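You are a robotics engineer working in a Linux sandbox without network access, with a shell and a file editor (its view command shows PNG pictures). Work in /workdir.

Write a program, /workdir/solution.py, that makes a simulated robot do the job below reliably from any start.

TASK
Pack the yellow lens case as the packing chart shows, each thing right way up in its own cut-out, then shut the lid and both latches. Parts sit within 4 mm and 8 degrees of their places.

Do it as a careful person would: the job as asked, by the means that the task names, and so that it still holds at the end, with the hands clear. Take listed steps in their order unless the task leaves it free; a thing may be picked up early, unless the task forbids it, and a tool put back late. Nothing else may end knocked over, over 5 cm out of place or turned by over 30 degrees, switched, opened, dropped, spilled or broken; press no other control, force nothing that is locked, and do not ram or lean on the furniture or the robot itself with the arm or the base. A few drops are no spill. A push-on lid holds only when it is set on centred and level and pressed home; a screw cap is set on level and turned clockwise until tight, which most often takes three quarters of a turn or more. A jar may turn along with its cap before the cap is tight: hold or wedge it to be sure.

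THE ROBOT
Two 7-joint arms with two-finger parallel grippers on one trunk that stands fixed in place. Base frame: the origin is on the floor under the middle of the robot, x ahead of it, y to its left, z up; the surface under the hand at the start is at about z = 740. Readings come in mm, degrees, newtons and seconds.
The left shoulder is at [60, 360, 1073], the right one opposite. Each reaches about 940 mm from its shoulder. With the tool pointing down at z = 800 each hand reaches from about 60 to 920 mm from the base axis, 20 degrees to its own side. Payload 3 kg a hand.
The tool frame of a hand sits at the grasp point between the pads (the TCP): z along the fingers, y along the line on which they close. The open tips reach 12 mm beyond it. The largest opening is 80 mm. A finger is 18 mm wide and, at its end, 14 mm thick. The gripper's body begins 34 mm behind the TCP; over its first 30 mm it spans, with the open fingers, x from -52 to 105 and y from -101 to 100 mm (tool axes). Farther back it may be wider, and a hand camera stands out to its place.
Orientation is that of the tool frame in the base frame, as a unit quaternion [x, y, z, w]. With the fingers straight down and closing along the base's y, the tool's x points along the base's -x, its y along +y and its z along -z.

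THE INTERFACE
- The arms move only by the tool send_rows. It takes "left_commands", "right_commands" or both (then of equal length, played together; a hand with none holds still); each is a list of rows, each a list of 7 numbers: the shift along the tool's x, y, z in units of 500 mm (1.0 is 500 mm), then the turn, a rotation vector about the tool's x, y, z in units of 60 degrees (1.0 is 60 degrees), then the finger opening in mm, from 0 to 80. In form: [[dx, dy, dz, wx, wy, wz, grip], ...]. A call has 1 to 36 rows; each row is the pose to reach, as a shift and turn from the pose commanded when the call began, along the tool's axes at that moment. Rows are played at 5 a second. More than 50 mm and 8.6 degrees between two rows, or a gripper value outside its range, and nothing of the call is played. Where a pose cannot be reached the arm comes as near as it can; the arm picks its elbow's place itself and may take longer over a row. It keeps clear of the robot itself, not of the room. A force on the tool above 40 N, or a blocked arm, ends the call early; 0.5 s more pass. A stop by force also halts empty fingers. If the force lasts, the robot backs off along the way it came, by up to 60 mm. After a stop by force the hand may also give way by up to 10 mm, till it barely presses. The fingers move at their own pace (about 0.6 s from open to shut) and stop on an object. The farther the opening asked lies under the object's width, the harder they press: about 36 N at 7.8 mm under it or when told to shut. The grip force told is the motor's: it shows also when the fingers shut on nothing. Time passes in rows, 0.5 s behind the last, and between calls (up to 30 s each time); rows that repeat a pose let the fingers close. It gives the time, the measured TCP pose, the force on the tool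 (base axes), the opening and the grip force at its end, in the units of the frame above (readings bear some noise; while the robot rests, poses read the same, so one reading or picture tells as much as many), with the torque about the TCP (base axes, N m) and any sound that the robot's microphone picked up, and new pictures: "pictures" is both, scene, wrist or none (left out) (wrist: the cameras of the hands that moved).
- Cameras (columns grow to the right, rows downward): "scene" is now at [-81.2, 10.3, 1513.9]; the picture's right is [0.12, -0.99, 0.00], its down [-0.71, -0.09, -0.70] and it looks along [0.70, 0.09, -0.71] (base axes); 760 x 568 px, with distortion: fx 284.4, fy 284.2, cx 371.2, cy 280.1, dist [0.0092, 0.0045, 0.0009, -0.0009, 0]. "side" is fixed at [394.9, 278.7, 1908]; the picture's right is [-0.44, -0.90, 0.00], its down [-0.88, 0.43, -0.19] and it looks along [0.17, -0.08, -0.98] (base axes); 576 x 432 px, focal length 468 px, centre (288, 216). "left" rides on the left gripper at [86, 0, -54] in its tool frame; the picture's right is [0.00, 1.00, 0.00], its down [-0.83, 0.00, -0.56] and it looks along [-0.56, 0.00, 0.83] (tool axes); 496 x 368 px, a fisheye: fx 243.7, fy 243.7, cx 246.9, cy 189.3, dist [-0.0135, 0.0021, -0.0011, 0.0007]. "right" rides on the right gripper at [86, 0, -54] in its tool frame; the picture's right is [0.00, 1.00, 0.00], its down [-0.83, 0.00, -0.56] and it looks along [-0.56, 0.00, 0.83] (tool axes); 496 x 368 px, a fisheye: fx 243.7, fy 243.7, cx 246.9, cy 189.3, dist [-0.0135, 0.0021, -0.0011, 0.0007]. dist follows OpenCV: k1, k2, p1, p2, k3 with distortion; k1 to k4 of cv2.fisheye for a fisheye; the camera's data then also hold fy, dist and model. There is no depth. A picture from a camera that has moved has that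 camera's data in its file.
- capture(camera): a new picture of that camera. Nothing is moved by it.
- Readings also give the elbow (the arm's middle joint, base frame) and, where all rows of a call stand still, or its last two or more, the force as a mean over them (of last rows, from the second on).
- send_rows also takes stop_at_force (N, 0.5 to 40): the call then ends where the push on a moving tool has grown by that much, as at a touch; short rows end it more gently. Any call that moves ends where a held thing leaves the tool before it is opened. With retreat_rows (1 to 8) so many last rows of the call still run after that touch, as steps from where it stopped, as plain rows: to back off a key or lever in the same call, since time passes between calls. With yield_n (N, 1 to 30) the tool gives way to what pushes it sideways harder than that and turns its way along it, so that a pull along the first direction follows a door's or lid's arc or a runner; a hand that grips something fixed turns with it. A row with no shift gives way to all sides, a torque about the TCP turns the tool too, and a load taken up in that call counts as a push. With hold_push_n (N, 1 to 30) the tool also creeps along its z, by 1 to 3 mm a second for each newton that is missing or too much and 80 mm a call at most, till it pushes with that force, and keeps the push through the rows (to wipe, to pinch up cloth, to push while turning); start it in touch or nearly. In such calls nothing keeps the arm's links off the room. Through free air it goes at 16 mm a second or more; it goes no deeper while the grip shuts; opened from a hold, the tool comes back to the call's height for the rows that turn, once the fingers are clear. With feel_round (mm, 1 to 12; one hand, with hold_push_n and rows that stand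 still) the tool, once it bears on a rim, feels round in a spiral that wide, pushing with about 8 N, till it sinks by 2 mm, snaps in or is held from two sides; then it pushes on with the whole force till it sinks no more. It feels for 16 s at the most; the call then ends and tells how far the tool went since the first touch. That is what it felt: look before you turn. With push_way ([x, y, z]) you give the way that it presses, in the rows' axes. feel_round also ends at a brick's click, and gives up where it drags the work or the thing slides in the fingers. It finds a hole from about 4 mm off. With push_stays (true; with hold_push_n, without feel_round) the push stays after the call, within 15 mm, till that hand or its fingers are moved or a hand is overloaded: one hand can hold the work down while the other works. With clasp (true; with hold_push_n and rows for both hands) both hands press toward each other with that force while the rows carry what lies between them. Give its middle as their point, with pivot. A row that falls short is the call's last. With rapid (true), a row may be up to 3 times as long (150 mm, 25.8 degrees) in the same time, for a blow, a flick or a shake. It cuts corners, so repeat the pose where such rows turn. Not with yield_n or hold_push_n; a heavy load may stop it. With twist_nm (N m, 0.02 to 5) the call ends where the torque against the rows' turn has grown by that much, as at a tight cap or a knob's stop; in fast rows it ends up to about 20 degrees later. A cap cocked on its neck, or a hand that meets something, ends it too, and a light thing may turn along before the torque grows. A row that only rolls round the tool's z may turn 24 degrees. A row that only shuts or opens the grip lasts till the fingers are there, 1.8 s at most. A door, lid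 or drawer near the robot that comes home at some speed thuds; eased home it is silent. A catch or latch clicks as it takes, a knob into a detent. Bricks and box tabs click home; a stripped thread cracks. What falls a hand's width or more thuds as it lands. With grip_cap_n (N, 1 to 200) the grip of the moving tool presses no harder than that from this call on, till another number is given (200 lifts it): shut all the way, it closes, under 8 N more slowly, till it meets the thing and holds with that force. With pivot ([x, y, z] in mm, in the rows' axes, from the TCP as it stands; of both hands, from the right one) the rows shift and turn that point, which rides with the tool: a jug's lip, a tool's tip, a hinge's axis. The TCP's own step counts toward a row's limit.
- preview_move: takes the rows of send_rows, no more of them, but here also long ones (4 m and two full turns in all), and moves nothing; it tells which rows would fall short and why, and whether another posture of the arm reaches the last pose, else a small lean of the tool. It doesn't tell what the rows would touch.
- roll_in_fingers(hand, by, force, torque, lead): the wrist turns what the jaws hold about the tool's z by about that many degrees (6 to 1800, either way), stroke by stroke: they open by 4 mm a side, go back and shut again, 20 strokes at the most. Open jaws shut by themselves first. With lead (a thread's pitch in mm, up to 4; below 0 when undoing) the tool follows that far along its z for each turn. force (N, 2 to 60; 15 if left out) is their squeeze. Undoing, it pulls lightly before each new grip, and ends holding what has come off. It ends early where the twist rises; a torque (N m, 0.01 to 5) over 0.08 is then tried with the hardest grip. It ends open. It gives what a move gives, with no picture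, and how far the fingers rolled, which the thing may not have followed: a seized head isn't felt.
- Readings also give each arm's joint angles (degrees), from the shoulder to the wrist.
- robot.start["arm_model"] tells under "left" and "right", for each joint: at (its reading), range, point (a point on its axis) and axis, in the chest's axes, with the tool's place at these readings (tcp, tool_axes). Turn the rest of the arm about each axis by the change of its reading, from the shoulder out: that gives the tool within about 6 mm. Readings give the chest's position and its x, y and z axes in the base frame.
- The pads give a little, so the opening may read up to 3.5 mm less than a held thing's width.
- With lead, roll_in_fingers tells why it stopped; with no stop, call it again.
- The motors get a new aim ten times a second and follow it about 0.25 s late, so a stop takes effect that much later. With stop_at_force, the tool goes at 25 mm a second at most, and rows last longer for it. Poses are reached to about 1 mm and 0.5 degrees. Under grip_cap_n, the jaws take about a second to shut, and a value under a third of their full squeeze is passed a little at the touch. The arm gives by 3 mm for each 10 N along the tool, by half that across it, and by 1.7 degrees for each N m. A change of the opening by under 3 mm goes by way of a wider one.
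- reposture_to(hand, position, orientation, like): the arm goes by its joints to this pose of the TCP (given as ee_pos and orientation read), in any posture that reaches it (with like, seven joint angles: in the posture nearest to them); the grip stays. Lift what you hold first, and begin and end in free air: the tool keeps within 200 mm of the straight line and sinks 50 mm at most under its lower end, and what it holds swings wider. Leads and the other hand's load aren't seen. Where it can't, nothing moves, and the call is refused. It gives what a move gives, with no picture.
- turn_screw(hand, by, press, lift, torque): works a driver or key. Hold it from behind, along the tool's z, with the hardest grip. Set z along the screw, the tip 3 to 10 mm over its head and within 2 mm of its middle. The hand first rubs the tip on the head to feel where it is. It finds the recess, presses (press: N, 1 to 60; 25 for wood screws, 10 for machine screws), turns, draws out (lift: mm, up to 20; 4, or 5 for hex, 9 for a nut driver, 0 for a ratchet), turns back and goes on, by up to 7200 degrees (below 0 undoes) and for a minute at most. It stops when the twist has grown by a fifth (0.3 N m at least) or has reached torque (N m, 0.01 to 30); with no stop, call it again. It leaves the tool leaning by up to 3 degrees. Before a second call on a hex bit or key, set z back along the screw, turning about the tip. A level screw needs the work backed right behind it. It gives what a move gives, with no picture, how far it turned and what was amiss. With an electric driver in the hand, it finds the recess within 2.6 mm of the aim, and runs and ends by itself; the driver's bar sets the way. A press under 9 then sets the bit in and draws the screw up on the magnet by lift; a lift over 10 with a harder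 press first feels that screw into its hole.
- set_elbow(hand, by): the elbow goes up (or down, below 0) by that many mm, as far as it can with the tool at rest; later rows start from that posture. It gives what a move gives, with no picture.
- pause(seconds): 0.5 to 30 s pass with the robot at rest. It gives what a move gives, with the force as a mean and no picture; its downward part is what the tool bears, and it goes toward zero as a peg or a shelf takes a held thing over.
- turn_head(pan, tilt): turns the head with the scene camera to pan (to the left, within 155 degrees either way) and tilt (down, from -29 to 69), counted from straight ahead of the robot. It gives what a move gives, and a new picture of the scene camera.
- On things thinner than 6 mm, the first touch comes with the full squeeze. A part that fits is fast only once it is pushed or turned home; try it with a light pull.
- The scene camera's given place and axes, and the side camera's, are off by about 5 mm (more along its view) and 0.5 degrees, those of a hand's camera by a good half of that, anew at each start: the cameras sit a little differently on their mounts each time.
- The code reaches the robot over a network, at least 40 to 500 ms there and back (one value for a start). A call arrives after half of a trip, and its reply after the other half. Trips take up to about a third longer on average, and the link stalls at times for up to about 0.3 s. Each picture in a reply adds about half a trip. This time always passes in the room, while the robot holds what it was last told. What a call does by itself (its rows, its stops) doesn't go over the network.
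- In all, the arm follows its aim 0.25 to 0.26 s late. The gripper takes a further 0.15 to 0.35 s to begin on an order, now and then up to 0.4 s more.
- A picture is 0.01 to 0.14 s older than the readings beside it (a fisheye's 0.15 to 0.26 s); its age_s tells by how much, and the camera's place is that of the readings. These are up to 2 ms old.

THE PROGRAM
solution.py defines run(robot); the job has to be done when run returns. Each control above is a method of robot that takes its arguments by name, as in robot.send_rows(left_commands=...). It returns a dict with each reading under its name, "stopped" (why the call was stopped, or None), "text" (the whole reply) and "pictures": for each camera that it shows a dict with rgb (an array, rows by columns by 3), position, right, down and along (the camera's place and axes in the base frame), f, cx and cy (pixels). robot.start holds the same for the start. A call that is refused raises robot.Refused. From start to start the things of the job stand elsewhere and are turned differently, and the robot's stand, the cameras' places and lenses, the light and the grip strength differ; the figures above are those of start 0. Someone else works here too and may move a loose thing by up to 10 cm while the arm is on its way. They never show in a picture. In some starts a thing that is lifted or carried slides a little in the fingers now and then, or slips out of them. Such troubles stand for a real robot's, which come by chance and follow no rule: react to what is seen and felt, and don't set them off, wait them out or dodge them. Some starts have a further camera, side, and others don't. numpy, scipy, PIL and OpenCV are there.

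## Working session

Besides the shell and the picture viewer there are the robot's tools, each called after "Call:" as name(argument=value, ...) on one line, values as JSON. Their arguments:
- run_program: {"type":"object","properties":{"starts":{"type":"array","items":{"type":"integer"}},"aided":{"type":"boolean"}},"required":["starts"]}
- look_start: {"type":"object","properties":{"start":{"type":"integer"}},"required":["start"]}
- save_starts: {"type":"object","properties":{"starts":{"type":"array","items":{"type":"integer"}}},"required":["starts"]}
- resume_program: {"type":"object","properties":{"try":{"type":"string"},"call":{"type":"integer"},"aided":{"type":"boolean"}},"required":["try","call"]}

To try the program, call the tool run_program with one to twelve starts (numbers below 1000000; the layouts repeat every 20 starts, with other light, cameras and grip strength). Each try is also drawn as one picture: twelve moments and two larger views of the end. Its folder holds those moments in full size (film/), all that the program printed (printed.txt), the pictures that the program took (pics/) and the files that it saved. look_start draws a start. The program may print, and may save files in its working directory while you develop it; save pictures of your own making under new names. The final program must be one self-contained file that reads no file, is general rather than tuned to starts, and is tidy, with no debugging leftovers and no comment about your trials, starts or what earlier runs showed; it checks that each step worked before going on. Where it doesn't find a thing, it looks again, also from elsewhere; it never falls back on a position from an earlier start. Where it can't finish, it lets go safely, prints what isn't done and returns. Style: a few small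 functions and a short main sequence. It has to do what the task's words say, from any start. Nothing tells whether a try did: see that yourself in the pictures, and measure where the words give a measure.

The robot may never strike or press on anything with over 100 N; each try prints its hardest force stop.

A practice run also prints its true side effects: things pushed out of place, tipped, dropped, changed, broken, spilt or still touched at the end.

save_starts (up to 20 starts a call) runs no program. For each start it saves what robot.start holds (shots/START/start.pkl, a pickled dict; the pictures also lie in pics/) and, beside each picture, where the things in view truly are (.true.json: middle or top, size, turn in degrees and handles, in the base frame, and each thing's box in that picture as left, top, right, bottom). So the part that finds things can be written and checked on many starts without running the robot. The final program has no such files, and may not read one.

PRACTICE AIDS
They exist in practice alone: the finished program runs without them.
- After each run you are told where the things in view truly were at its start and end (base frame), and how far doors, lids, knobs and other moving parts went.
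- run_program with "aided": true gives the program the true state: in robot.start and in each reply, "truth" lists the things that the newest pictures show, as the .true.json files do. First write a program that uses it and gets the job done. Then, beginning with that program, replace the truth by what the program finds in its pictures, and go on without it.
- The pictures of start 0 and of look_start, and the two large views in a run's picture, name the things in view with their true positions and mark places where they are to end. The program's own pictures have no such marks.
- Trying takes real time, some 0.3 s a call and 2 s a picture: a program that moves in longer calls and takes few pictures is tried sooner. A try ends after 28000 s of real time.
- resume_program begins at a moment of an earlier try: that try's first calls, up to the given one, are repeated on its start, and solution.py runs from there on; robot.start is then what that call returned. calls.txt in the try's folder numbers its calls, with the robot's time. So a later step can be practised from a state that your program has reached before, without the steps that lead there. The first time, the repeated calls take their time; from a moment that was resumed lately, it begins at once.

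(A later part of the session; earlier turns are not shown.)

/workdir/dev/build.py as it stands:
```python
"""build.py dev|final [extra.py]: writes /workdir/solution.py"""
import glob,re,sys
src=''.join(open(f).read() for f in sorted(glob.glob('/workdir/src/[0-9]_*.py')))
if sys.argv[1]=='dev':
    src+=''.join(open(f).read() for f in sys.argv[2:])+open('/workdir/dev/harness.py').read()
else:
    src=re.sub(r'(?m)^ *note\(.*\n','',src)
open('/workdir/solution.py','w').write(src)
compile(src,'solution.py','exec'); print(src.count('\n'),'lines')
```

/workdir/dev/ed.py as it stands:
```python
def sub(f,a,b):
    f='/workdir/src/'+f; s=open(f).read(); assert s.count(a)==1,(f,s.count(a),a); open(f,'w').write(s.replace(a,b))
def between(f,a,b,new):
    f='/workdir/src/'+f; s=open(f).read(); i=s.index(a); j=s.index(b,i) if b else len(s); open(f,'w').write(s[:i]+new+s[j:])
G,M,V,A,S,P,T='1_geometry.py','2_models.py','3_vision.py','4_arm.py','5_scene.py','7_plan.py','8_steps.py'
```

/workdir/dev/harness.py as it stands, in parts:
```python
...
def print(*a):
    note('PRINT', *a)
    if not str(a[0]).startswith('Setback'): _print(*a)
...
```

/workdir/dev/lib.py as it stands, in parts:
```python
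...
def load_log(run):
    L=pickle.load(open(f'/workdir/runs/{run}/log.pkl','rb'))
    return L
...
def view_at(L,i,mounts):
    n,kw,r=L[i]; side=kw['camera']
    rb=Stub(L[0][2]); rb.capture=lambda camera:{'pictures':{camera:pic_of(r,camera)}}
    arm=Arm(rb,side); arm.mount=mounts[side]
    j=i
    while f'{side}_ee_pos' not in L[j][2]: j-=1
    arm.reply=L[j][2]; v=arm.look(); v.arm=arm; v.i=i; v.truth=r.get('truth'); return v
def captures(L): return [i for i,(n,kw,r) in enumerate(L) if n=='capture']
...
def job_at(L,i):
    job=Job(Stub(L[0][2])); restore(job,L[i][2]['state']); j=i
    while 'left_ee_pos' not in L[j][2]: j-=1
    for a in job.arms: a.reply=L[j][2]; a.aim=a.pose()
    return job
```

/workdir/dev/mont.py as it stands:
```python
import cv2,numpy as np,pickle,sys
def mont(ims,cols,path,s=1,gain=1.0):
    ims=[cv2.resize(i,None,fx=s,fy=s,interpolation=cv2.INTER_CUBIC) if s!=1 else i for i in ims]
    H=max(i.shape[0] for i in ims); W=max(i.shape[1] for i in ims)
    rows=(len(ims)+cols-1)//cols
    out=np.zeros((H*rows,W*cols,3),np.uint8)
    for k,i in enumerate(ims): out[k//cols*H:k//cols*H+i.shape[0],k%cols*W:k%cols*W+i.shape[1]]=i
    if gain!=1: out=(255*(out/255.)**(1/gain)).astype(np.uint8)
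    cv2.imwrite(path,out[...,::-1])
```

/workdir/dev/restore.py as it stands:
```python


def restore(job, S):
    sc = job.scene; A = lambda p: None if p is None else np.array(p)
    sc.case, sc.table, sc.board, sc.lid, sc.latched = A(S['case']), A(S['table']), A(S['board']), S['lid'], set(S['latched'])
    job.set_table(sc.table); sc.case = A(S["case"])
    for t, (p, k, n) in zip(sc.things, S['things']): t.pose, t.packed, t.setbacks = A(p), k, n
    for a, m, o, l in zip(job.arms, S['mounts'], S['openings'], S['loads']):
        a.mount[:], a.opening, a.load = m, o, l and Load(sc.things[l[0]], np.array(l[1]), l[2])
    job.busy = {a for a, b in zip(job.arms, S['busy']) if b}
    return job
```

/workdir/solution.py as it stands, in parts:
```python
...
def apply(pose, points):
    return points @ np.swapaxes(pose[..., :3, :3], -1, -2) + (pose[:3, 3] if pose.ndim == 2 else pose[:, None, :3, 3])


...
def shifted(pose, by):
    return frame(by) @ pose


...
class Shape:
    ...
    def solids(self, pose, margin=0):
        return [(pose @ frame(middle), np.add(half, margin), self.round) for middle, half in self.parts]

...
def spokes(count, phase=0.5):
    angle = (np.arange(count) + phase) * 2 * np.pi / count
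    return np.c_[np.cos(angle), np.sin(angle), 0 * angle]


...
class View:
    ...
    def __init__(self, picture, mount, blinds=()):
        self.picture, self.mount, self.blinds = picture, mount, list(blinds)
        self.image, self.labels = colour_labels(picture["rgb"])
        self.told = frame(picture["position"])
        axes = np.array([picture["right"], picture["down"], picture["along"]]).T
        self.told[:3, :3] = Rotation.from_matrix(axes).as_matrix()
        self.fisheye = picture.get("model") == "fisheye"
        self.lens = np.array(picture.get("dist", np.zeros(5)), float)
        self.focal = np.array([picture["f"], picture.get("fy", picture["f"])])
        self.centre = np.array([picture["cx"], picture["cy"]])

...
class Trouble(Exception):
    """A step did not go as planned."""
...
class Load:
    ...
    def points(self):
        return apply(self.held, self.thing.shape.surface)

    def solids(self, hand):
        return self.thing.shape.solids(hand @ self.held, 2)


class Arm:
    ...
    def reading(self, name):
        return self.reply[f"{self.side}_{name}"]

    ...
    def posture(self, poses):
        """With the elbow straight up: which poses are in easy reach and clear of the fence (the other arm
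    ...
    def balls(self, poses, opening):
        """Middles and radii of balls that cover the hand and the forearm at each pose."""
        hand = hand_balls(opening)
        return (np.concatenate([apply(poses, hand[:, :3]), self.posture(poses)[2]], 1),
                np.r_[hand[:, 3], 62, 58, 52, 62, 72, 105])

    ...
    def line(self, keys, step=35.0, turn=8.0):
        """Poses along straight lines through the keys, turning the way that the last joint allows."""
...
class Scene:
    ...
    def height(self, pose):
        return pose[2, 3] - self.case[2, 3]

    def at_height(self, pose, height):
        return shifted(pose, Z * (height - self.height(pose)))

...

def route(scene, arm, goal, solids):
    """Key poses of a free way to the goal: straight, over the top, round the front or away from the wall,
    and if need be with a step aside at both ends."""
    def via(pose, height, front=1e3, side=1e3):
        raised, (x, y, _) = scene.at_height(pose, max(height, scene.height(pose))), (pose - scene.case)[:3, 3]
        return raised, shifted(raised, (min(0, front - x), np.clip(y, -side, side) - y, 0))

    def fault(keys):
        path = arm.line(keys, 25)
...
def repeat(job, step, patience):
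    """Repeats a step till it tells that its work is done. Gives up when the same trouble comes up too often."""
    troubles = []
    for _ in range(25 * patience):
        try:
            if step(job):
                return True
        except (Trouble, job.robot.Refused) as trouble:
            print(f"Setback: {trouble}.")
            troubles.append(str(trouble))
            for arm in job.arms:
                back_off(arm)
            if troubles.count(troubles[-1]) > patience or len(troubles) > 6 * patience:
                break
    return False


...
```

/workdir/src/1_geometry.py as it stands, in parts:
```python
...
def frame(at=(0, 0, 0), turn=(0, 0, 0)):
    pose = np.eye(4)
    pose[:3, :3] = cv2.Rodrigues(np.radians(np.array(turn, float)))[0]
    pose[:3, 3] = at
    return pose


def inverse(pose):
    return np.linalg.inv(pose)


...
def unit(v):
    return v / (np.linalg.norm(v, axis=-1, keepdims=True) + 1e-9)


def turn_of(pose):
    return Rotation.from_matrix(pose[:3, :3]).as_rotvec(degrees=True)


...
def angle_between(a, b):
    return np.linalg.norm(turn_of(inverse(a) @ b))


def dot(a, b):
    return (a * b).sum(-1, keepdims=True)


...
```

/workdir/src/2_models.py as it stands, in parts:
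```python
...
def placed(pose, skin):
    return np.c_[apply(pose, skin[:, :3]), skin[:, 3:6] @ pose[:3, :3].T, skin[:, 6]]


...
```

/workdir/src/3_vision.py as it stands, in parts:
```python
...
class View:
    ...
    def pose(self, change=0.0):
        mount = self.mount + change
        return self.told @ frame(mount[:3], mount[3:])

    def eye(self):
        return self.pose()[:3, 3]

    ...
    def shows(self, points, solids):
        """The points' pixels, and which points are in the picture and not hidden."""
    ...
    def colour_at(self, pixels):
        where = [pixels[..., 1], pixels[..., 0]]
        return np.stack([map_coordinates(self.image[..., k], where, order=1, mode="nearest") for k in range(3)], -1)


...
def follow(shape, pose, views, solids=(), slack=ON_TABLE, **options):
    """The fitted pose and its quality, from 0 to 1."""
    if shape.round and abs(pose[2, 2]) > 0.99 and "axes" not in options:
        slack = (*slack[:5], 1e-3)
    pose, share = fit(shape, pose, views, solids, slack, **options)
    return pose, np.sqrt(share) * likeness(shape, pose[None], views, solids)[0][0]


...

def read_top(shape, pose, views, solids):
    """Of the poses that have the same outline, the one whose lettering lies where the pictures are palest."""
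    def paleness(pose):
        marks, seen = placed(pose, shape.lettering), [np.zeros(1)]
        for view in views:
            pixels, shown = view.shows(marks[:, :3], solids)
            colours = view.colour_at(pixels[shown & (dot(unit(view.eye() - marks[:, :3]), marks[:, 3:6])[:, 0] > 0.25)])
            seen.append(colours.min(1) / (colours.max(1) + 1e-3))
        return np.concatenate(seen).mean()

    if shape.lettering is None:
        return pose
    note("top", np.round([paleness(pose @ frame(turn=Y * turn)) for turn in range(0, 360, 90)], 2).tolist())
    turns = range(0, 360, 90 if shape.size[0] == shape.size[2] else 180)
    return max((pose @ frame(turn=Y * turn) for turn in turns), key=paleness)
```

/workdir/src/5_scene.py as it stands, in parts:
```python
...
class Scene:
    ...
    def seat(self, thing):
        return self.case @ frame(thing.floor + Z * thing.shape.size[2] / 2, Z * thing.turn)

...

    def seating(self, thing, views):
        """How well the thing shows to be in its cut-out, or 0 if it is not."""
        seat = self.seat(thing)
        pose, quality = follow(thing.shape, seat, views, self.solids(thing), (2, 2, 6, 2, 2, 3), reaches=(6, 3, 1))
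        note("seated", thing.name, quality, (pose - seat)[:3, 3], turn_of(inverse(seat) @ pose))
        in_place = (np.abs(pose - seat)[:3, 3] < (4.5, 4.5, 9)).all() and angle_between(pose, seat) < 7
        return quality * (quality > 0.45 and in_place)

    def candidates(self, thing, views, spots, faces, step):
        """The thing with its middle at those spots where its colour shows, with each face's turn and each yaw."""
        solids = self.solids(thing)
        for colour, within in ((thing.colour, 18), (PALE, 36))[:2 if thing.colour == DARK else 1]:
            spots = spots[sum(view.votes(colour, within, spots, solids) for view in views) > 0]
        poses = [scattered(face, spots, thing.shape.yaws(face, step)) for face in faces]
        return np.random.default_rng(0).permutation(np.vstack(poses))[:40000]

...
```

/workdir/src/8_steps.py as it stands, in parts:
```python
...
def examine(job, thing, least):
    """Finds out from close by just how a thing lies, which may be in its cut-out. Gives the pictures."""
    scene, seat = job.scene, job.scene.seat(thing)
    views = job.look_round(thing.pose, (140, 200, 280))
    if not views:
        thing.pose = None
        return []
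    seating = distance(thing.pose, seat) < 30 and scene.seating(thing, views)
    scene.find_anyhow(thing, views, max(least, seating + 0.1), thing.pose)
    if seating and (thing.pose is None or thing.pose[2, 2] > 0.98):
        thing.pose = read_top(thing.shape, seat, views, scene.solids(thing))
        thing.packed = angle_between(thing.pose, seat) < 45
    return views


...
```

```bash
cd /workdir; python3 - <<'E'
exec(open('/workdir/dev/ed.py').read())
sub(V,'''self.picture, self.mount, self.blinds = picture, mount, list(blinds)''','''self.mount, self.blinds = mount, list(blinds)''')
between(P,'def route(',None,'''def detour(scene, pose, height, front=1e3, side=1e3):
    """The pose raised to this height, and then drawn back to these bounds ahead of the case and beside it."""
    raised, (x, y, _) = scene.at_height(pose, max(height, scene.height(pose))), (pose - scene.case)[:3, 3]
    return raised, shifted(raised, (min(0, front - x), np.clip(y, -side, side) - y, 0))


def fault(arm, keys, solids):
    """How far a way through these key poses comes too near to the solids or leaves the arm's easy reach."""
    path = arm.line(keys, 25)
    gaps = solids.gaps(*arm.balls(path, arm.reading("grip_width")))
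    if arm.load:
        gaps = np.minimum(gaps, solids.gaps(apply(path, arm.load.points())))
    ends, least = gaps[:, [0, -1]].min(1) - 2, gaps.min(1)
    easy, joints, _ = arm.posture(path)
    return ((np.minimum(ends, 23) - least).clip(0).max() + 10 * (np.minimum(ends, 2) - least).clip(0).max()
            + (~easy).sum() / 2 + 5 * (joints[:, 3] < 32).sum())


def route(scene, arm, goal, solids):
    """Key poses of a free way to the goal: straight, over the top, round the front or away from the wall,
    and if need be with a step aside at both ends."""
    def aside(pose):
        steps = [shifted(pose, 60 * way) for way in spokes(8, 0)]
        return min(steps, key=lambda step: fault(arm, [pose, step, detour(scene, step, 340)[0]], solids))

    def ways(start, end):
        just_over = max(scene.height(start), scene.height(end)) + 12
        for bounds in itertools.product((0, just_over, 230, 340), (1e3, 0, -110), (1e3, 330)):
            keys = [arm.aim, start, *detour(scene, start, *bounds), *detour(scene, end, *bounds)[::-1], end, goal]
            yield [key for key, last in zip(keys, [None] + keys) if last is None or not np.allclose(key, last)]

    def cost(keys):
        return 30 * fault(arm, keys, solids) + len(arm.line(keys, 25, 90)) + 3 * len(keys)

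    keys = [arm.aim, goal]
    if fault(arm, keys, solids):
        keys = min(ways(arm.aim, goal), key=cost)
    if fault(arm, keys, solids) > 10:
        start, end = aside(arm.aim), aside(goal)
        keys = min([keys, *ways(start, goal), *ways(arm.aim, end), *ways(start, end)], key=cost)
    if fault(arm, keys, solids) > 20:
        raise Trouble(f"no free way for the {arm.side} arm")
    return keys[1:] or [goal]


''')
sub(T,'''        except (Trouble, job.robot.Refused) as trouble:''','''        except (Trouble, job.robot.Refused, ValueError) as trouble:''')
E
python3 dev/build.py final; grep -n "fault\|detour" solution.py | head -20; python3 - <<'E'
import pickle,glob,collections
c=collections.Counter()
for d in sorted(glob.glob('/workdir/runs/021_*'))[:4]:
    L=pickle.load(open(d+'/log.pkl','rb'))
    for n,kw,r in L:
        for t in r.get('truth') or []:
            if 'brush' in t['name']: c[str({k:v for k,v in t.items() if k not in('centre','yaw','box','boxes')})]+=1
for k,v in c.most_common(12): print(v,k[:300])
E
grep -h -B1 "top \[" runs/02[012]_*/notes.txt | grep -A1 "anyhow lens brush" | sed -E 's/ +/ /g' | grep -v "^--" | cut -c1-110 | paste - - | awk '{print}' | head -50
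```

```text
1810 lines
130:    edges: np.ndarray = field(default_factory=lambda: np.zeros((0, 10)))
412:    skin = skin[np.random.default_rng(0).permutation(len(skin))[:most]]
546:    chance, spread = np.random.default_rng(0), np.minimum(slack, (step,) * 3 + (10,) * 3)
918:        return np.random.default_rng(0).permutation(np.vstack(poses))[:40000]
1006:    body, stir = Solids(shape.solids(UPRIGHT)), np.random.default_rng(thing.setbacks)
1164:    chance = np.random.default_rng(thing.setbacks)
1205:def detour(scene, pose, height, front=1e3, side=1e3):
1211:def fault(arm, keys, solids):
1228:        return min(steps, key=lambda step: fault(arm, [pose, step, detour(scene, step, 340)[0]], solids))
1233:            keys = [arm.aim, start, *detour(scene, start, *bounds), *detour(scene, end, *bounds)[::-1], end, goal]
1237:        return 30 * fault(arm, keys, solids) + len(arm.line(keys, 25, 90)) + 3 * len(keys)
1240:    if fault(arm, keys, solids):
1242:    if fault(arm, keys, solids) > 10:
1245:    if fault(arm, keys, solids) > 20:
1872 {'name': 'lens brush', 'size': [96.0, 16.0, 22.0], 'tilt': 0, 'foot_top_z': [790.0, 812.0]}
1405 {'name': 'lens brush', 'size': [96.0, 16.0, 22.0], 'tilt': 0, 'foot_top_z': [740.0, 762.0]}
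120 {'name': 'lens brush', 'size': [96.0, 16.0, 22.0], 'tilt': 90, 'foot_top_z': [740.0, 756.0]}
40 {'name': 'lens brush', 'size': [96.0, 16.0, 22.0], 'tilt': 89, 'foot_top_z': [800.0, 821.0]}
31 {'name': 'lens brush', 'size': [96.0, 16.0, 22.0], 'tilt': 90, 'foot_top_z': [740.0, 836.0]}
6 {'name': 'lens brush', 'size': [96.0, 16.0, 22.0], 'tilt': 0, 'foot_top_z': [851.0, 873.0]}
5 {'name': 'lens brush', 'size': [96.0, 16.0, 22.0], 'tilt': 0, 'foot_top_z': [851.0, 874.0]}
5 {'name': 'lens brush', 'size': [96.0, 16.0, 22.0], 'tilt': 0, 'foot_top_z': [813.0, 835.0]}
4 {'name': 'lens brush', 'size': [96.0, 16.0, 22.0], 'tilt': 0, 'foot_top_z': [852.0, 874.0]}
4 {'name': 'lens brush', 'size': [96.0, 16.0, 22.0], 'tilt': 0, 'foot_top_z': [804.0, 826.0]}
4 {'name': 'lens brush', 'size': [96.0, 16.0, 22.0], 'tilt': 35, 'foot_top_z': [876.0, 949.0]}
3 {'name': 'lens brush', 'size': [96.0, 16.0, 22.0], 'tilt': 1, 'foot_top_z': [849.0, 872.0]}
#505 1033s anyhow lens brush 0.79 [-51. 158.9 8. ] [0. 1. 0.] [0.6, 0.16, 0.6, 0.79]	#505 1033s top [0.61, 0.96, 0.76, 0.94]
#514 1050s anyhow lens brush 0.72 [-50.9 158.6 8. ] [0. 1. 0.] [0.63, 0.19, 0.63, 0.72, 0.12, 0.71]	#514 1050s top [0.6, 0.97, 0.75, 0.97]
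#586 1243s anyhow lens brush 0.84 [-48.4 256.2 8. ] [0.1 1. 0. ] [0.66, 0.16, 0.64, 0.84]	#586 1243s top [0.66, 0.96, 0.79, 0.96]
#595 1264s anyhow lens brush 0.81 [-48.2 256.3 8. ] [-0.1 -1. 0. ] [0.59, 0.16, 0.59, 0.81]	#595 1264s top [0.82, 0.97, 0.59, 0.96]
#358 636s anyhow lens brush 0.91 [-45.2 99.3 71.6] [ 0.9 0.4 -0.1] [0.0, 0.06, 0.0, 0.0, 0.91]	#358 636s top [0.77, 0.84, 0.49, 0.91]
#366 660s anyhow lens brush 0.77 [-45.3 99. 70.2] [0.9 0.4 0.1] [0.0, 0.0, 0.0, 0.0, 0.77]	#366 660s top [0.73, 0.84, 0.52, 0.88]
#151 270s anyhow lens brush 0.94 [-78.5 319.6 11. ] [ 0. 0. -1.] [0.93, 0.16, 0.94, 0.67]	#151 270s top [0.79, 0.76, 0.49, 0.74]
#161 290s anyhow lens brush 0.86 [-77.8 319.2 11. ] [ 0. 0. -1.] [0.86, 0.16, 0.86, 0.51]	#161 290s top [0.84, 0.65, 0.48, 0.54]
#217 397s anyhow lens brush 0.89 [-50.7 30. 69.9] [ 0.9 -0.3 0. ] [0.0, 0.18, 0.0, 0.0, 0.89]	#217 397s top [0.78, 0.67, 0.52, 0.78]
#225 420s anyhow lens brush 0.82 [-50.7 30. 69.9] [-0.9 0.3 0.1] [0.0, 0.0, 0.0, 0.0, 0.82]	#225 420s top [0.51, 0.79, 0.78, 0.63]
#343 760s anyhow lens brush 0.87 [-54.4 56.9 69.4] [0.7 0.2 0.7] [0.0, 0.06, 0.0, 0.0, 0.87]	#343 760s top [0.75, 0.77, 0.52, 0.79]
#351 784s anyhow lens brush 0.83 [-53.9 56.8 68.3] [1. 0.3 0.1] [0.0, 0.0, 0.0, 0.0, 0.83]	#351 784s top [0.77, 0.78, 0.51, 0.79]
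#326 689s anyhow lens brush 0.59 [160.6 98.6 11. ] [-0. -0. -1.] [0.58, 0.2, 0.59, 0.42, 0.0, 0.58]	#326 689s top [0.72, 0.8, 0.76, 0.76]
#348 736s anyhow lens brush 0.64 [160.7 98.1 10.9] [-0.1 -0.1 -1. ] [0.64, 0.12, 0.63, 0.41, 0.0, 0.64]	#348 736s top [0.73, 0.79, 0.74, 0.79]
#404 872s anyhow lens brush 0.84 [ 61. 213.5 8. ] [0.6 0.8 0. ] [0.62, 0.2, 0.62, 0.84]	#404 872s top [0.62, 0.96, 0.79, 0.96]
#416 898s anyhow lens brush 0.84 [ 61.1 213.3 8. ] [ 0.6 0.8 -0. ] [0.58, 0.11, 0.57, 0.84]	#416 898s top [0.53, 0.98, 0.81, 0.96]
#279 501s anyhow lens brush 0.71 [-68.6 152.7 11. ] [-0. -0. 1.] [0.71, 0.0, 0.7, 0.46, 0.0, 0.64]	#279 501s top [0.76, 0.32, 0.66, 0.0]
#288 528s anyhow lens brush 0.66 [-68.2 152.8 11. ] [-0. 0. 1.] [0.66, 0.17, 0.66, 0.38, 0.3, 0.66]	#288 528s top [0.75, 0.59, 0.8, 0.52]
#364 740s anyhow lens brush 0.77 [-75.3 158.1 8. ] [ 0.1 -1. -0. ] [0.71, 0.12, 0.71, 0.77]	#364 740s top [0.61, 0.95, 0.81, 0.96]
#373 758s anyhow lens brush 0.70 [-75.3 158.4 10.1] [-0.1 1. -0.1] [0.55, 0.19, 0.55, 0.67, 0.19, 0.7]	#373 758s top [0.82, 0.98, 0.6, 0.97]
#399 842s anyhow lens brush 0.87 [-24.3 297.2 8. ] [-0. 1. -0.] [0.76, 0.22, 0.76, 0.87]	#399 842s top [0.78, 0.95, 0.54, 0.97]
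#408 859s anyhow lens brush 0.77 [-24.2 297.3 8. ] [-0.1 1. -0. ] [0.55, 0.18, 0.56, 0.77]	#408 859s top [0.81, 0.98, 0.63, 0.98]
#459 988s anyhow lens brush 0.90 [-20.3 281.2 48. ] [ 0.7 -0.7 -0. ] [0.16, 0.9, 0.16, 0.17]	#459 988s top [0.79, 0.96, 0.69, 0.97]
#468 1005s anyhow lens brush 0.90 [-20. 281.2 48. ] [ 0.7 -0.7 -0. ] [0.13, 0.9, 0.13, 0.13]	#468 1005s top [0.77, 0.96, 0.62, 0.95]
```

```bash
cd /workdir; sed -n 80,140p dev/lib.py; cat /tmp/t44.py | head -40; ls runs | grep -E "^0(17|18|19|20|21|22)" | tr '\n' ' '; du -sh runs; df -h /workdir | tail -1
```

```text
    cv2.imwrite(name,np.vstack([cv2.copyMakeBorder(r,0,0,0,w-r.shape[1],0) for r in R])[...,::-1])
def replay(run,upto,own=True):
    """runs the try's own program on its log up to a call; gives (globals, job)"""
    import types
    L=load_log(run); src=open(f'/workdir/runs/{run}/solution.py').read().split('# ---- development harness')[0] if own else open('/tmp/all_src.py').read()
    mod=types.ModuleType('sol'); sys.modules['sol']=mod; G=mod.__dict__; exec(compile(src,'sol','exec'),G); G['note']=lambda *a:None
    class Stop(BaseException): pass
    class R(Replay):
        def __getattr__(s,name):
            def call(**kw):
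                s.i+=1
                if s.i>upto or s.i>=len(L): raise Stop()
                n,k,r=L[s.i]; assert n==name,(s.i,n,name)
                return dict(r,pictures={c:pic_of(r,c) for c in r.get('pictures') or {}})
            return call
    jobs=[]; J=G['Job']
    G['Job']=lambda robot:(jobs.append(J(robot)),jobs[-1])[1]
    try: G['run'](R(L))
    except Stop: pass
    return G,jobs[0]
def mounts_of(run):
    import re
    l=[l for l in open(f'/workdir/runs/{run}/notes.txt') if 'array' in l and ' case ' in l][-1]
    a=[np.array([float(x) for x in m.split(',')]) for m in re.findall(r'array\(\[(.*?)\]\)',l)]
    return dict(zip(('left','right'),a))
def raw(view,s=2,gain=.7): return draw(view,[],s,gain)
def labels(view,s=2): return cv2.resize(LUT[view.labels],None,fx=s,fy=s,interpolation=cv2.INTER_NEAREST)
def scene_at(L,i):
    """the scene from the truth up to call i (upright things only are right)"""
    T={}
    for n,kw,r in L[:i+1]:
        B=[t for t in r.get('truth') or [] if 'batt' in t['name']]
        for t in r.get('truth') or []:
            if 'batt' not in t['name']: T[t['name']]=t
        if len(B)==2: T['b0'],T['b1']=B
    sc=true_scene(list(T.values())); return sc,T
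exec(open('/workdir/dev/restore.py').read())
def job_at(L,i):
    job=Job(Stub(L[0][2])); restore(job,L[i][2]['state']); j=i
    while 'left_ee_pos' not in L[j][2]: j-=1
    for a in job.arms: a.reply=L[j][2]; a.aim=a.pose()
    return job
exec(open('/workdir/dev/lib.py').read())
def loc(run,a,b,k):
    L=load_log(run); job=job_at(L,b-1); sc=job.scene; m={x.side:x.mount for x in job.arms}
    vs=[view_at(L,i,m) for i in captures(L) if a<i<=b]
    sc.things[k].pose=None
    sc.follow_things(vs)
    for th in sc.missing():
        sc.find_anyhow(th,vs,.35)
        T=[t for j in range(b,b-18,-1) for t in L[j][2].get('truth') or [] if th.name in t['name']]
        print('   truth',T and (np.array(T[0]['centre'])-sc.case[:3,3],T[0].get('tilt')),len(vs))
    return sc,vs
if __name__=='__main__':
  for a in sys.argv[1:]:
    r,a,b,k=a.split(','); loc(r.replace(':','_start'),int(a),int(b),int(k))
017_start60 017_start61 017_start62 017_start63 017_start64 017_start66 017_start67 017_start70 018_start71 018_start72 018_start73 018_start74 018_start75 018_start76 018_start77 018_start78 018_start79 018_start80 018_start81 018_start82 019_start83 019_start84 019_start85 019_start86 019_start87 019_start88 019_start89 019_start90 019_start91 019_start92 019_start93 019_start94 020_start100 020_start101 020_start102 020_start103 020_start104 020_start105 020_start106 020_start95 020_start96 020_start97 020_start98 020_start99 021_start107 021_start108 021_start109 021_start110 021_start111 021_start112 021_start113 021_start114 021_start115 021_start116 021_start117 021_start118 022_start119 022_start120 022_start121 022_start122 022_start123 022_start124 022_start125 022_start126 022_start127 022_start128 022_start129 022_start130 6.8G	runs
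/dev/vda        252G  8.3G   73G  11% /
```

```bash
cd /workdir; cat > /tmp/t60.py <<'E'
exec(open('/workdir/dev/lib.py').read())
import re
def pal(skin,views,solids):
    seen=[np.zeros(0)]
    for view in views:
        pixels,shown=view.shows(skin[:,:3],solids)
        c=view.colour_at(pixels[shown&(dot(unit(view.eye()-skin[:,:3]),skin[:,3:6])[:,0]>0.25)])
        seen.append(c.min(1)/(c.max(1)+1e-3))
    return np.concatenate(seen)
def stats(shape,pose,views,solids):
    b=pal(placed(pose,shape.skin),views,solids); out='body %.2f(%d)'%(np.median(b) if len(b) else 0,len(b))
    for t in range(0,360,90 if shape.size[0]==shape.size[2] else 180):
        m=pal(placed(pose@frame(turn=Y*t),shape.lettering),views,solids); out+='  %d: %+.2f(%d)'%(t,(m.mean()-np.median(b)) if len(m) else 0,len(m))
    return out
if __name__=='__main__':
  for run in sys.argv[1:]:
    run=run.replace(':','_start'); L=load_log(run); N=open(f'/workdir/runs/{run}/notes.txt').read()
    ev=[(int(a),n,float(q)) for a,n,q in re.findall(r'#(\d+) \d+s seated ([a-z ]+) ([\d.]+)',N) if float(q)>.45]
    last=ev[-1][0]; done=set()
    for i,n,q in ev:
        if (i,n) in done: continue
        done.add((i,n))
        job=job_at(L,i+1); sc=job.scene; m={x.side:x.mount for x in job.arms}
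        vs=[view_at(L,j,m) for j in captures(L) if j<=i][-3 if i==last else -1:] if 0 else [view_at(L,j,m) for j in [j for j in captures(L) if j<=i][-3 if i==last else -1:]]
        for th in sc.things:
            if th.name==n and th.packed and th.shape.lettering is not None:
                print(run[-3:],i,'F' if i==last else ' ',n[:12].ljust(12),stats(th.shape,sc.seat(th),vs,sc.solids(th)))
E
export OMP_NUM_THREADS=1 OPENBLAS_NUM_THREADS=1; python3 /tmp/t60.py 022:119 022:120 022:121 022:122 022:123 022:124 022:125 022:126 022:127 022:128 022:129 022:130 020:95 020:96 020:97 020:98 020:99 020:100 > /tmp/o60.txt; for n in brush batt wall card; do grep " F " /tmp/o60.txt | grep $n | cut -c1-100 | awk 'NR%1==0' | head -18; done
```

```text
119 631 F lens brush   body 0.49(78)  0: +0.24(210)  180: +0.00(0)
120 292 F lens brush   body 0.48(78)  0: +0.25(210)  180: +0.00(0)
121 337 F lens brush   body 0.50(78)  0: +0.24(210)  180: +0.00(0)
122 700 F lens brush   body 0.50(78)  0: +0.24(210)  180: +0.00(0)
123 449 F lens brush   body 0.48(78)  0: +0.25(210)  180: +0.00(0)
124 474 F lens brush   body 0.49(78)  0: +0.24(210)  180: +0.00(0)
125 412 F lens brush   body 0.49(78)  0: +0.23(210)  180: +0.00(0)
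126 277 F lens brush   body 0.49(78)  0: +0.25(210)  180: +0.00(0)
127 348 F lens brush   body 0.48(78)  0: +0.25(210)  180: +0.00(0)
128 372 F lens brush   body 0.48(78)  0: +0.25(210)  180: +0.00(0)
129 541 F lens brush   body 0.49(78)  0: +0.23(210)  180: +0.00(0)
130 299 F lens brush   body 0.48(78)  0: +0.24(210)  180: +0.00(0)
t95 296 F lens brush   body 0.50(78)  0: +0.24(210)  180: +0.00(0)
t96 328 F lens brush   body 0.48(78)  0: +0.25(210)  180: +0.00(0)
t97 395 F lens brush   body 0.49(78)  0: +0.25(210)  180: +0.00(0)
t98 371 F lens brush   body 0.49(78)  0: +0.25(210)  180: +0.00(0)
t99 386 F lens brush   body 0.49(78)  0: +0.23(210)  180: +0.00(0)
100 288 F lens brush   body 0.48(78)  0: +0.22(210)  180: +0.00(0)
119 631 F battery      body 0.11(89)  0: +0.30(102)  180: +0.00(0)
119 631 F battery      body 0.14(109)  0: +0.20(204)  180: +0.00(0)
120 292 F battery      body 0.11(89)  0: +0.26(102)  180: +0.00(0)
120 292 F battery      body 0.15(109)  0: +0.22(204)  180: +0.00(0)
121 337 F battery      body 0.12(89)  0: +0.29(102)  180: +0.00(0)
121 337 F battery      body 0.16(109)  0: +0.22(204)  180: +0.00(0)
122 700 F battery      body 0.15(89)  0: +0.15(102)  180: +0.00(0)
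122 700 F battery      body 0.15(89)  0: +0.22(102)  180: +0.00(0)
123 449 F battery      body 0.10(89)  0: +0.24(102)  180: +0.00(0)
123 449 F battery      body 0.13(109)  0: +0.21(204)  180: +0.00(0)
124 474 F battery      body 0.11(89)  0: +0.32(102)  180: +0.00(0)
124 474 F battery      body 0.15(109)  0: +0.21(204)  180: +0.00(0)
125 412 F battery      body 0.15(89)  0: +0.18(102)  180: +0.00(0)
125 412 F battery      body 0.12(91)  0: +0.07(102)  180: +0.00(0)
126 277 F battery      body 0.11(89)  0: +0.26(102)  180: +0.00(0)
126 277 F battery      body 0.14(109)  0: +0.18(204)  180: +0.00(0)
127 348 F battery      body 0.11(89)  0: +0.21(102)  180: +0.00(0)
127 348 F battery      body 0.16(109)  0: +0.18(204)  180: +0.00(0)
119 631 F filter walle body 0.28(120)  0: -0.04(290)  90: +0.07(140)  180: +0.00(0)  270: +0.07(140)
120 292 F filter walle body 0.27(120)  0: +0.03(290)  90: +0.10(140)  180: +0.00(0)  270: +0.13(140)
121 337 F filter walle body 0.29(120)  0: +0.17(290)  90: +0.15(140)  180: +0.00(0)  270: +0.16(140)
122 700 F filter walle body 0.24(118)  0: +0.06(290)  90: +0.11(140)  180: +0.00(0)  270: +0.13(140)
123 449 F filter walle body 0.26(120)  0: +0.34(290)  90: +0.16(140)  180: +0.00(0)  270: +0.18(140)
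124 474 F filter walle body 0.29(120)  0: +0.15(290)  90: +0.15(140)  180: +0.00(0)  270: +0.15(140)
125 412 F filter walle body 0.25(128)  0: +0.13(290)  90: +0.12(140)  180: +0.00(0)  270: +0.12(140)
126 277 F filter walle body 0.31(120)  0: -0.04(290)  90: +0.09(140)  180: +0.00(0)  270: +0.12(140)
127 348 F filter walle body 0.30(120)  0: +0.05(290)  90: +0.11(140)  180: +0.00(0)  270: +0.14(140)
128 372 F filter walle body 0.29(120)  0: +0.19(290)  90: +0.15(140)  180: +0.00(0)  270: +0.18(140)
129 541 F filter walle body 0.28(128)  0: +0.09(290)  90: +0.11(140)  180: +0.00(0)  270: +0.15(140)
130 299 F filter walle body 0.24(120)  0: +0.07(290)  90: +0.09(140)  180: +0.00(0)  270: +0.13(140)
t95 296 F filter walle body 0.32(120)  0: +0.03(290)  90: +0.11(140)  180: +0.00(0)  270: +0.11(140)
t96 328 F filter walle body 0.27(120)  0: +0.23(290)  90: +0.16(140)  180: +0.00(0)  270: +0.18(140)
t97 395 F filter walle body 0.25(128)  0: +0.16(290)  90: +0.15(140)  180: +0.00(0)  270: +0.13(140)
t98 371 F filter walle body 0.28(128)  0: +0.24(290)  90: +0.16(140)  180: +0.00(0)  270: +0.19(140)
t99 386 F filter walle body 0.29(120)  0: +0.33(290)  90: +0.11(140)  180: +0.00(0)  270: +0.15(140)
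100 288 F filter walle body 0.25(120)  0: +0.15(290)  90: +0.12(140)  180: +0.00(0)  270: +0.13(140)
119 631 F card holder  body 0.50(64)  0: +0.00(0)  180: +0.00(0)
120 292 F card holder  body 0.49(64)  0: +0.00(0)  180: +0.00(0)
121 337 F card holder  body 0.50(64)  0: +0.00(0)  180: +0.00(0)
122 700 F card holder  body 0.50(75)  0: +0.00(0)  180: +0.00(0)
123 449 F card holder  body 0.50(64)  0: +0.00(0)  180: +0.00(0)
124 474 F card holder  body 0.50(64)  0: +0.00(0)  180: +0.00(0)
125 412 F card holder  body 0.50(71)  0: +0.00(0)  180: +0.00(0)
126 277 F card holder  body 0.51(64)  0: +0.00(0)  180: +0.00(0)
127 348 F card holder  body 0.49(64)  0: +0.00(0)  180: +0.00(0)
128 372 F card holder  body 0.49(64)  0: +0.00(0)  180: +0.00(0)
129 541 F card holder  body 0.50(74)  0: +0.00(0)  180: +0.00(0)
130 299 F card holder  body 0.48(67)  0: +0.00(0)  180: +0.00(0)
t95 296 F card holder  body 0.51(64)  0: +0.00(0)  180: +0.00(0)
t96 328 F card holder  body 0.50(64)  0: +0.00(0)  180: +0.00(0)
t97 395 F card holder  body 0.49(71)  0: +0.00(0)  180: +0.00(0)
t98 371 F card holder  body 0.50(90)  0: +0.26(139)  180: +0.00(0)
t99 386 F card holder  body 0.52(64)  0: +0.00(0)  180: +0.00(0)
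100 288 F card holder  body 0.49(64)  0: +0.00(0)  180: +0.00(0)
```

```bash
cd /workdir; cat > /tmp/t61.py <<'E'
exec(open('/tmp/t60.py').read().split("if __name__")[0])
for run in sorted(glob.glob('/workdir/runs/0[12][1920]_start*')):
    run=os.path.basename(run)
    if run[:3] not in('019','020','021','022'): continue
    N=open(f'/workdir/runs/{run}/notes.txt').read()
    ev=[(int(a),n) for a,n in re.findall(r'#(\d+) \d+s anyhow ([a-z ]+) [\d.]+.*\n#\d+ \d+s top',N)]
    if not ev: continue
    L=load_log(run); C=captures(L)
    for k,(i,n) in enumerate(ev):
        if k+1<len(ev) and ev[k+1][1]==n and ev[k+1][0]-i<25 or i+1>=len(L): continue
        job=job_at(L,i+1); sc=job.scene; m={x.side:x.mount for x in job.arms}; prev=ev[k-1][0] if k else 0
        vs=[view_at(L,j,m) for j in C if max(prev,i-25)<j<=i][-4:]
        if not vs: continue
        ths=[t for t in sc.things if t.name==n and t.pose is not None and not t.packed]
        if not ths: continue
        th=min(ths,key=lambda t:np.linalg.norm(vs[-1].pixels(t.pose[:3,3])-(247,230)))
        T=[t for v in vs for t in v.truth or [] if n in t['name'] and np.linalg.norm(t['centre']-th.pose[:3,3])<20]
        print(run[9:],i,n[:6].ljust(6),'tilt %3.0f'%np.degrees(np.arccos(np.clip(th.pose[2,2],-1,1))),'true',T[0].get('tilt') if T else '?',stats(th.shape,th.pose,vs,sc.solids(th)))
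E
export OMP_NUM_THREADS=1 OPENBLAS_NUM_THREADS=1; python3 /tmp/t61.py | sort -k3,3 -s
```

```text
85 519 batter tilt  90 true 90 body 0.18(182)  0: +0.20(408)  180: -0.03(408)
85 562 batter tilt  90 true 90 body 0.17(182)  0: +0.20(408)  180: -0.03(408)
88 388 batter tilt  89 true 90 body 0.09(128)  0: +0.26(102)  180: +0.01(102)
90 367 batter tilt   0 true 0 body 0.25(180)  0: +0.17(306)  180: +0.01(306)
91 387 batter tilt  91 true 90 body 0.15(187)  0: +0.21(408)  180: -0.02(408)
93 453 batter tilt  90 true 90 body 0.13(177)  0: +0.18(374)  180: -0.02(408)
93 523 batter tilt  90 true 90 body 0.15(176)  0: +0.18(408)  180: -0.01(408)
108 429 batter tilt  90 true 90 body 0.19(197)  0: +0.19(408)  180: -0.05(408)
110 170 batter tilt   0 true 0 body 0.31(165)  0: +0.18(204)  180: +0.06(204)
118 194 batter tilt 180 true 0 body 0.23(50)  0: +0.26(24)  180: +0.06(102)
118 224 batter tilt 180 true 0 body 0.58(77)  0: +0.27(36)  180: +0.08(102)
118 254 batter tilt 180 true 0 body 0.27(108)  0: +0.15(151)  180: -0.14(204)
121 241 batter tilt  90 true ? body 0.18(154)  0: +0.26(204)  180: +0.08(204)
123 290 batter tilt  90 true ? body 0.15(176)  0: +0.19(408)  180: -0.02(408)
107 310 card h tilt 125 true ? body 0.62(20)  0: +0.00(0)  180: +0.00(0)
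107 718 card h tilt 133 true ? body 0.68(41)  0: +0.00(0)  180: +0.00(0)
107 841 card h tilt 136 true ? body 0.67(26)  0: +0.00(0)  180: +0.00(0)
107 1036 card h tilt  45 true ? body 0.63(25)  0: +0.00(0)  180: +0.00(0)
109 316 card h tilt  90 true 90 body 0.45(272)  0: +0.35(648)  180: -0.01(648)
109 374 card h tilt  90 true 90 body 0.46(272)  0: +0.34(648)  180: -0.00(648)
111 255 card h tilt  90 true 90 body 0.45(260)  0: +0.33(648)  180: -0.00(648)
124 207 card h tilt  90 true ? body 0.46(288)  0: +0.32(648)  180: -0.00(648)
124 277 card h tilt  90 true ? body 0.46(292)  0: +0.34(648)  180: -0.01(648)
124 318 card h tilt  90 true ? body 0.46(272)  0: +0.33(648)  180: +0.00(648)
83 211 filter tilt  40 true 40 body 0.23(166)  0: +0.34(145)  90: +0.11(145)  180: +0.00(112)  270: +0.17(111)
84 298 filter tilt   0 true 0 body 0.35(247)  0: +0.19(435)  90: +0.08(396)  180: -0.01(305)  270: +0.09(372)
84 345 filter tilt  90 true 90 body 0.26(288)  0: +0.16(580)  90: +0.08(580)  180: +0.00(580)  270: +0.10(580)
87 481 filter tilt  90 true 90 body 0.27(288)  0: +0.16(580)  90: +0.08(580)  180: -0.00(580)  270: +0.08(580)
87 523 filter tilt  90 true 90 body 0.28(278)  0: +0.17(580)  90: +0.08(580)  180: -0.01(580)  270: +0.09(580)
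89 207 filter tilt  90 true 90 body 0.33(192)  0: +0.17(290)  90: +0.07(290)  180: +0.01(290)  270: +0.09(290)
93 369 filter tilt   0 true 0 body 0.28(192)  0: +0.20(290)  90: +0.06(245)  180: -0.03(218)  270: +0.09(268)
104 299 filter tilt   0 true ? body 0.35(236)  0: +0.18(429)  90: +0.09(365)  180: -0.00(290)  270: +0.10(339)
98 340 filter tilt   0 true ? body 0.34(219)  0: +0.19(313)  90: +0.10(319)  180: -0.00(290)  270: +0.07(291)
107 430 filter tilt  85 true 85 body 0.33(288)  0: +0.13(580)  90: +0.06(580)  180: -0.01(580)  270: +0.08(580)
112 312 filter tilt  90 true 90 body 0.29(144)  0: +0.19(145)  90: +0.09(145)  180: +0.03(145)  270: +0.13(145)
113 198 filter tilt  90 true 90 body 0.25(320)  0: +0.18(580)  90: +0.09(580)  180: +0.01(580)  270: +0.11(580)
113 243 filter tilt  90 true 90 body 0.25(288)  0: +0.17(580)  90: +0.08(580)  180: -0.01(580)  270: +0.10(580)
117 446 filter tilt  90 true 90 body 0.35(170)  0: +0.17(208)  90: +0.10(145)  180: +0.03(182)  270: +0.12(266)
118 510 filter tilt  90 true 90 body 0.19(316)  0: +0.11(580)  90: +0.07(579)  180: -0.01(580)  270: +0.07(580)
129 208 filter tilt   0 true ? body 0.38(206)  0: +0.18(290)  90: +0.09(290)  180: +0.03(290)  270: +0.10(290)
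84 185 lens b tilt  88 true 90 body 0.52(168)  0: +0.26(130)  180: +0.11(60)
85 431 lens b tilt  90 true 90 body 0.48(166)  0: +0.32(140)  180: +0.09(70)
85 882 lens b tilt  90 true 90 body 0.50(177)  0: +0.31(150)  180: +0.06(80)
85 920 lens b tilt  90 true 90 body 0.49(208)  0: +0.34(150)  180: +0.14(150)
85 1070 lens b tilt  90 true 90 body 0.50(179)  0: +0.32(150)  180: +0.06(80)
85 1114 lens b tilt  90 true 90 body 0.49(208)  0: +0.35(150)  180: +0.14(150)
86 283 lens b tilt  89 true 89 body 0.47(208)  0: +0.28(150)  180: +0.03(150)
87 364 lens b tilt 180 true 0 body 0.51(172)  0: +0.37(30)  180: +0.24(320)
88 228 lens b tilt  90 true 90 body 0.51(223)  0: +0.31(185)  180: +0.13(150)
89 310 lens b tilt  31 true 32 body 0.51(181)  0: +0.23(320)  180: +0.13(40)
89 345 lens b tilt  86 true 87 body 0.49(233)  0: +0.25(220)  180: +0.05(150)
90 355 lens b tilt  90 true 90 body 0.48(222)  0: +0.31(150)  180: +0.16(185)
91 234 lens b tilt  84 true 88 body 0.46(156)  0: +0.31(80)  180: +0.04(80)
92 260 lens b tilt  87 true 88 body 0.50(207)  0: +0.30(150)  180: +0.07(126)
92 352 lens b tilt 180 true 0 body 0.54(173)  0: +0.35(30)  180: +0.22(320)
109 514 lens b tilt  90 true 90 body 0.49(182)  0: +0.27(80)  180: +0.11(150)
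109 595 lens b tilt  90 true 90 body 0.51(208)  0: +0.32(150)  180: +0.08(150)
110 366 lens b tilt  85 true 89 body 0.48(182)  0: +0.25(150)  180: +0.04(80)
115 161 lens b tilt 180 true 180 body 0.49(196)  0: +0.38(40)  180: -0.01(330)
117 225 lens b tilt  93 true 90 body 0.47(197)  0: +0.32(80)  180: +0.05(185)
118 351 lens b tilt  86 true 90 body 0.48(208)  0: +0.30(150)  180: +0.03(150)
119 348 lens b tilt   6 true ? body 0.54(114)  0: +0.21(218)  180: +0.23(20)
119 416 lens b tilt  90 true ? body 0.49(208)  0: +0.33(150)  180: +0.04(150)
129 288 lens b tilt 180 true ? body 0.51(143)  0: +0.33(20)  180: +0.25(300)
129 373 lens b tilt  97 true ? body 0.47(156)  0: +0.35(80)  180: +0.13(80)
129 408 lens b tilt  90 true ? body 0.50(208)  0: +0.31(150)  180: +0.13(150)
129 468 lens b tilt  90 true ? body 0.55(154)  0: +0.23(50)  180: +0.07(155)
```

```bash
cd /workdir; python3 - <<'E'
exec(open('/workdir/dev/ed.py').read())
between(V,'def read_top(',None,'''def paleness(skin, views, solids, facing):
    """How near to white the pictures are at those skin points that face them at least this much."""
    seen = [np.zeros(0)]
    for view in views:
        pixels, shown = view.shows(skin[:, :3], solids)
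        shown &= dot(unit(view.eye() - skin[:, :3]), skin[:, 3:6])[:, 0] > facing
        colours = view.colour_at(pixels[shown])
        seen.append(colours.min(1) / (colours.max(1) + 1e-3))
    return np.concatenate(seen)


def lettering_fit(shape, pose, views, solids, facing=0.25):
    """Above 0 if the pictures are paler than the body where the lettering belongs, below 0 if they are not."""
    if shape.lettering is None:
        return 0
    body, marks = (paleness(placed(pose, skin), views, solids, facing) for skin in (shape.skin, shape.lettering))
    return (marks - np.median(body) - 0.11).sum() if len(body) else 0


def read_top(shape, pose, views, solids):
    """Of the poses that have the same outline, the one that the lettering fits best."""
    poses = [pose @ frame(turn=Y * turn) for turn in range(0, 360, 90 if shape.size[0] == shape.size[2] else 180)]
    note("top", np.round([lettering_fit(shape, pose, views, solids) for pose in poses], 1).tolist())
    return max(poses, key=lambda pose: lettering_fit(shape, pose, views, solids))


''')
between(S,'    def seating(','    def candidates(','''    def seating(self, thing, views):
        """How well the thing shows to be right way up in its cut-out, or 0 if it is not."""
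        seat, solids = self.seat(thing), self.solids(thing)
        pose, quality = follow(thing.shape, seat, views, solids, (2, 2, 6, 2, 2, 3), reaches=(6, 3, 1))
        note("seated", thing.name, quality, (pose - seat)[:3, 3], turn_of(inverse(seat) @ pose), float(lettering_fit(thing.shape, pose, views, solids, 0.7)))
        in_place = (np.abs(pose - seat)[:3, 3] < (4.5, 4.5, 9)).all() and angle_between(pose, seat) < 7
        return quality * (quality > 0.45 and in_place and lettering_fit(thing.shape, pose, views, solids, 0.7) >= 0)

''')
sub(T,'''        thing.pose = read_top(thing.shape, seat, views, scene.solids(thing))
        thing.packed = angle_between(thing.pose, seat) < 45
''','''        thing.pose, thing.packed = seat, True
''')
E
cat > /tmp/t62.py <<'E'
exec(open('/workdir/dev/lib.py').read())
import re
note=lambda *a:None
for run in sorted(glob.glob('/workdir/runs/02[012]_start*')+glob.glob('/workdir/runs/019_start*'))[int(sys.argv[1])::2]:
    run=os.path.basename(run); L=load_log(run); N=open(f'/workdir/runs/{run}/notes.txt').read(); C=captures(L)
    ev=[(int(a),n,float(q)) for a,n,q in re.findall(r'#(\d+) \d+s seated ([a-z ]+) ([\d.]+)',N) if float(q)>.45]
    done=set()
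    for i,n,q in ev:
        if (i,n) in done or i+1>=len(L): continue
        done.add((i,n)); fin=sum(e[0]==i for e in ev)>4
        job=job_at(L,i+1); sc=job.scene; m={x.side:x.mount for x in job.arms}
        vs=[view_at(L,j,m) for j in [j for j in C if j<=i][-3 if fin else -1:]]
        for th in sc.things:
            if th.name==n and th.packed and th.shape.lettering is not None:
                pose,q=follow(th.shape,sc.seat(th),vs,sc.solids(th),(2,2,6,2,2,3),reaches=(6,3,1))
                T=[t.get('tilt') for v in vs for t in v.truth or [] if n in t['name']]
                print(run,i,'F' if fin else '-',n.replace(' ','_'),'%.1f %.2f'%(lettering_fit(th.shape,pose,vs,sc.solids(th),.7),q),T[:1],flush=True)
E
export OMP_NUM_THREADS=1 OPENBLAS_NUM_THREADS=1; (python3 /tmp/t62.py 0 > /tmp/o62a.txt & python3 /tmp/t62.py 1 > /tmp/o62b.txt; wait); cat /tmp/o62[ab].txt > /tmp/o62.txt; wc -l /tmp/o62.txt; awk '$5<0' /tmp/o62.txt; echo; awk '$5>0 && $4!="lens_brush"' /tmp/o62.txt | head; echo; awk '$4=="lens_brush"{print $5}' /tmp/o62.txt | sort -n | tr '\n' ' '; grep -v "\[0\]\|\[\]" /tmp/o62.txt
```

```text
549 /tmp/o62.txt
019_start87 410 - lens_brush -7.6 0.95 [180]
019_start87 713 F lens_brush -22.1 0.95 [180]
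019_start92 587 - lens_brush -7.5 0.95 [180]
019_start92 597 F lens_brush -23.7 0.96 [180]


-23.7 -22.1 -7.6 -7.5 1.7 2.2 2.4 2.6 2.7 2.7 2.9 3.1 3.2 3.2 3.3 3.7 3.9 4.5 4.6 5.1 5.9 5.9 6.0 6.2 6.3 6.5 6.5 6.7 6.8 6.8 7.0 7.0 7.0 7.5 7.8 8.0 8.1 8.6 8.6 8.7 9.0 9.1 9.1 9.1 9.9 10.1 10.6 10.9 23.2 25.0 25.1 25.1 25.3 25.6 25.9 25.9 26.0 26.1 26.5 26.6 26.7 26.8 26.9 26.9 27.0 27.2 27.2 27.2 27.4 27.5 27.6 27.8 27.9 27.9 28.0 28.1 28.2 28.2 28.2 28.3 28.4 28.4 28.5 28.5 28.5 28.5 28.5 28.7 28.8 28.9 29.0 29.0 29.2 29.2 29.4 29.5 29.5 29.6 019_start87 410 - lens_brush -7.6 0.95 [180]
019_start87 713 F lens_brush -22.1 0.95 [180]
019_start92 587 - lens_brush -7.5 0.95 [180]
019_start92 597 F lens_brush -23.7 0.96 [180]
021_start118 306 - battery 0.0 0.85 [90]
021_start118 620 F battery 0.0 0.91 [90]
021_start118 704 F battery 0.0 0.89 [90]
021_start118 788 F battery 0.0 0.91 [90]
021_start118 872 F battery 0.0 0.90 [90]
```

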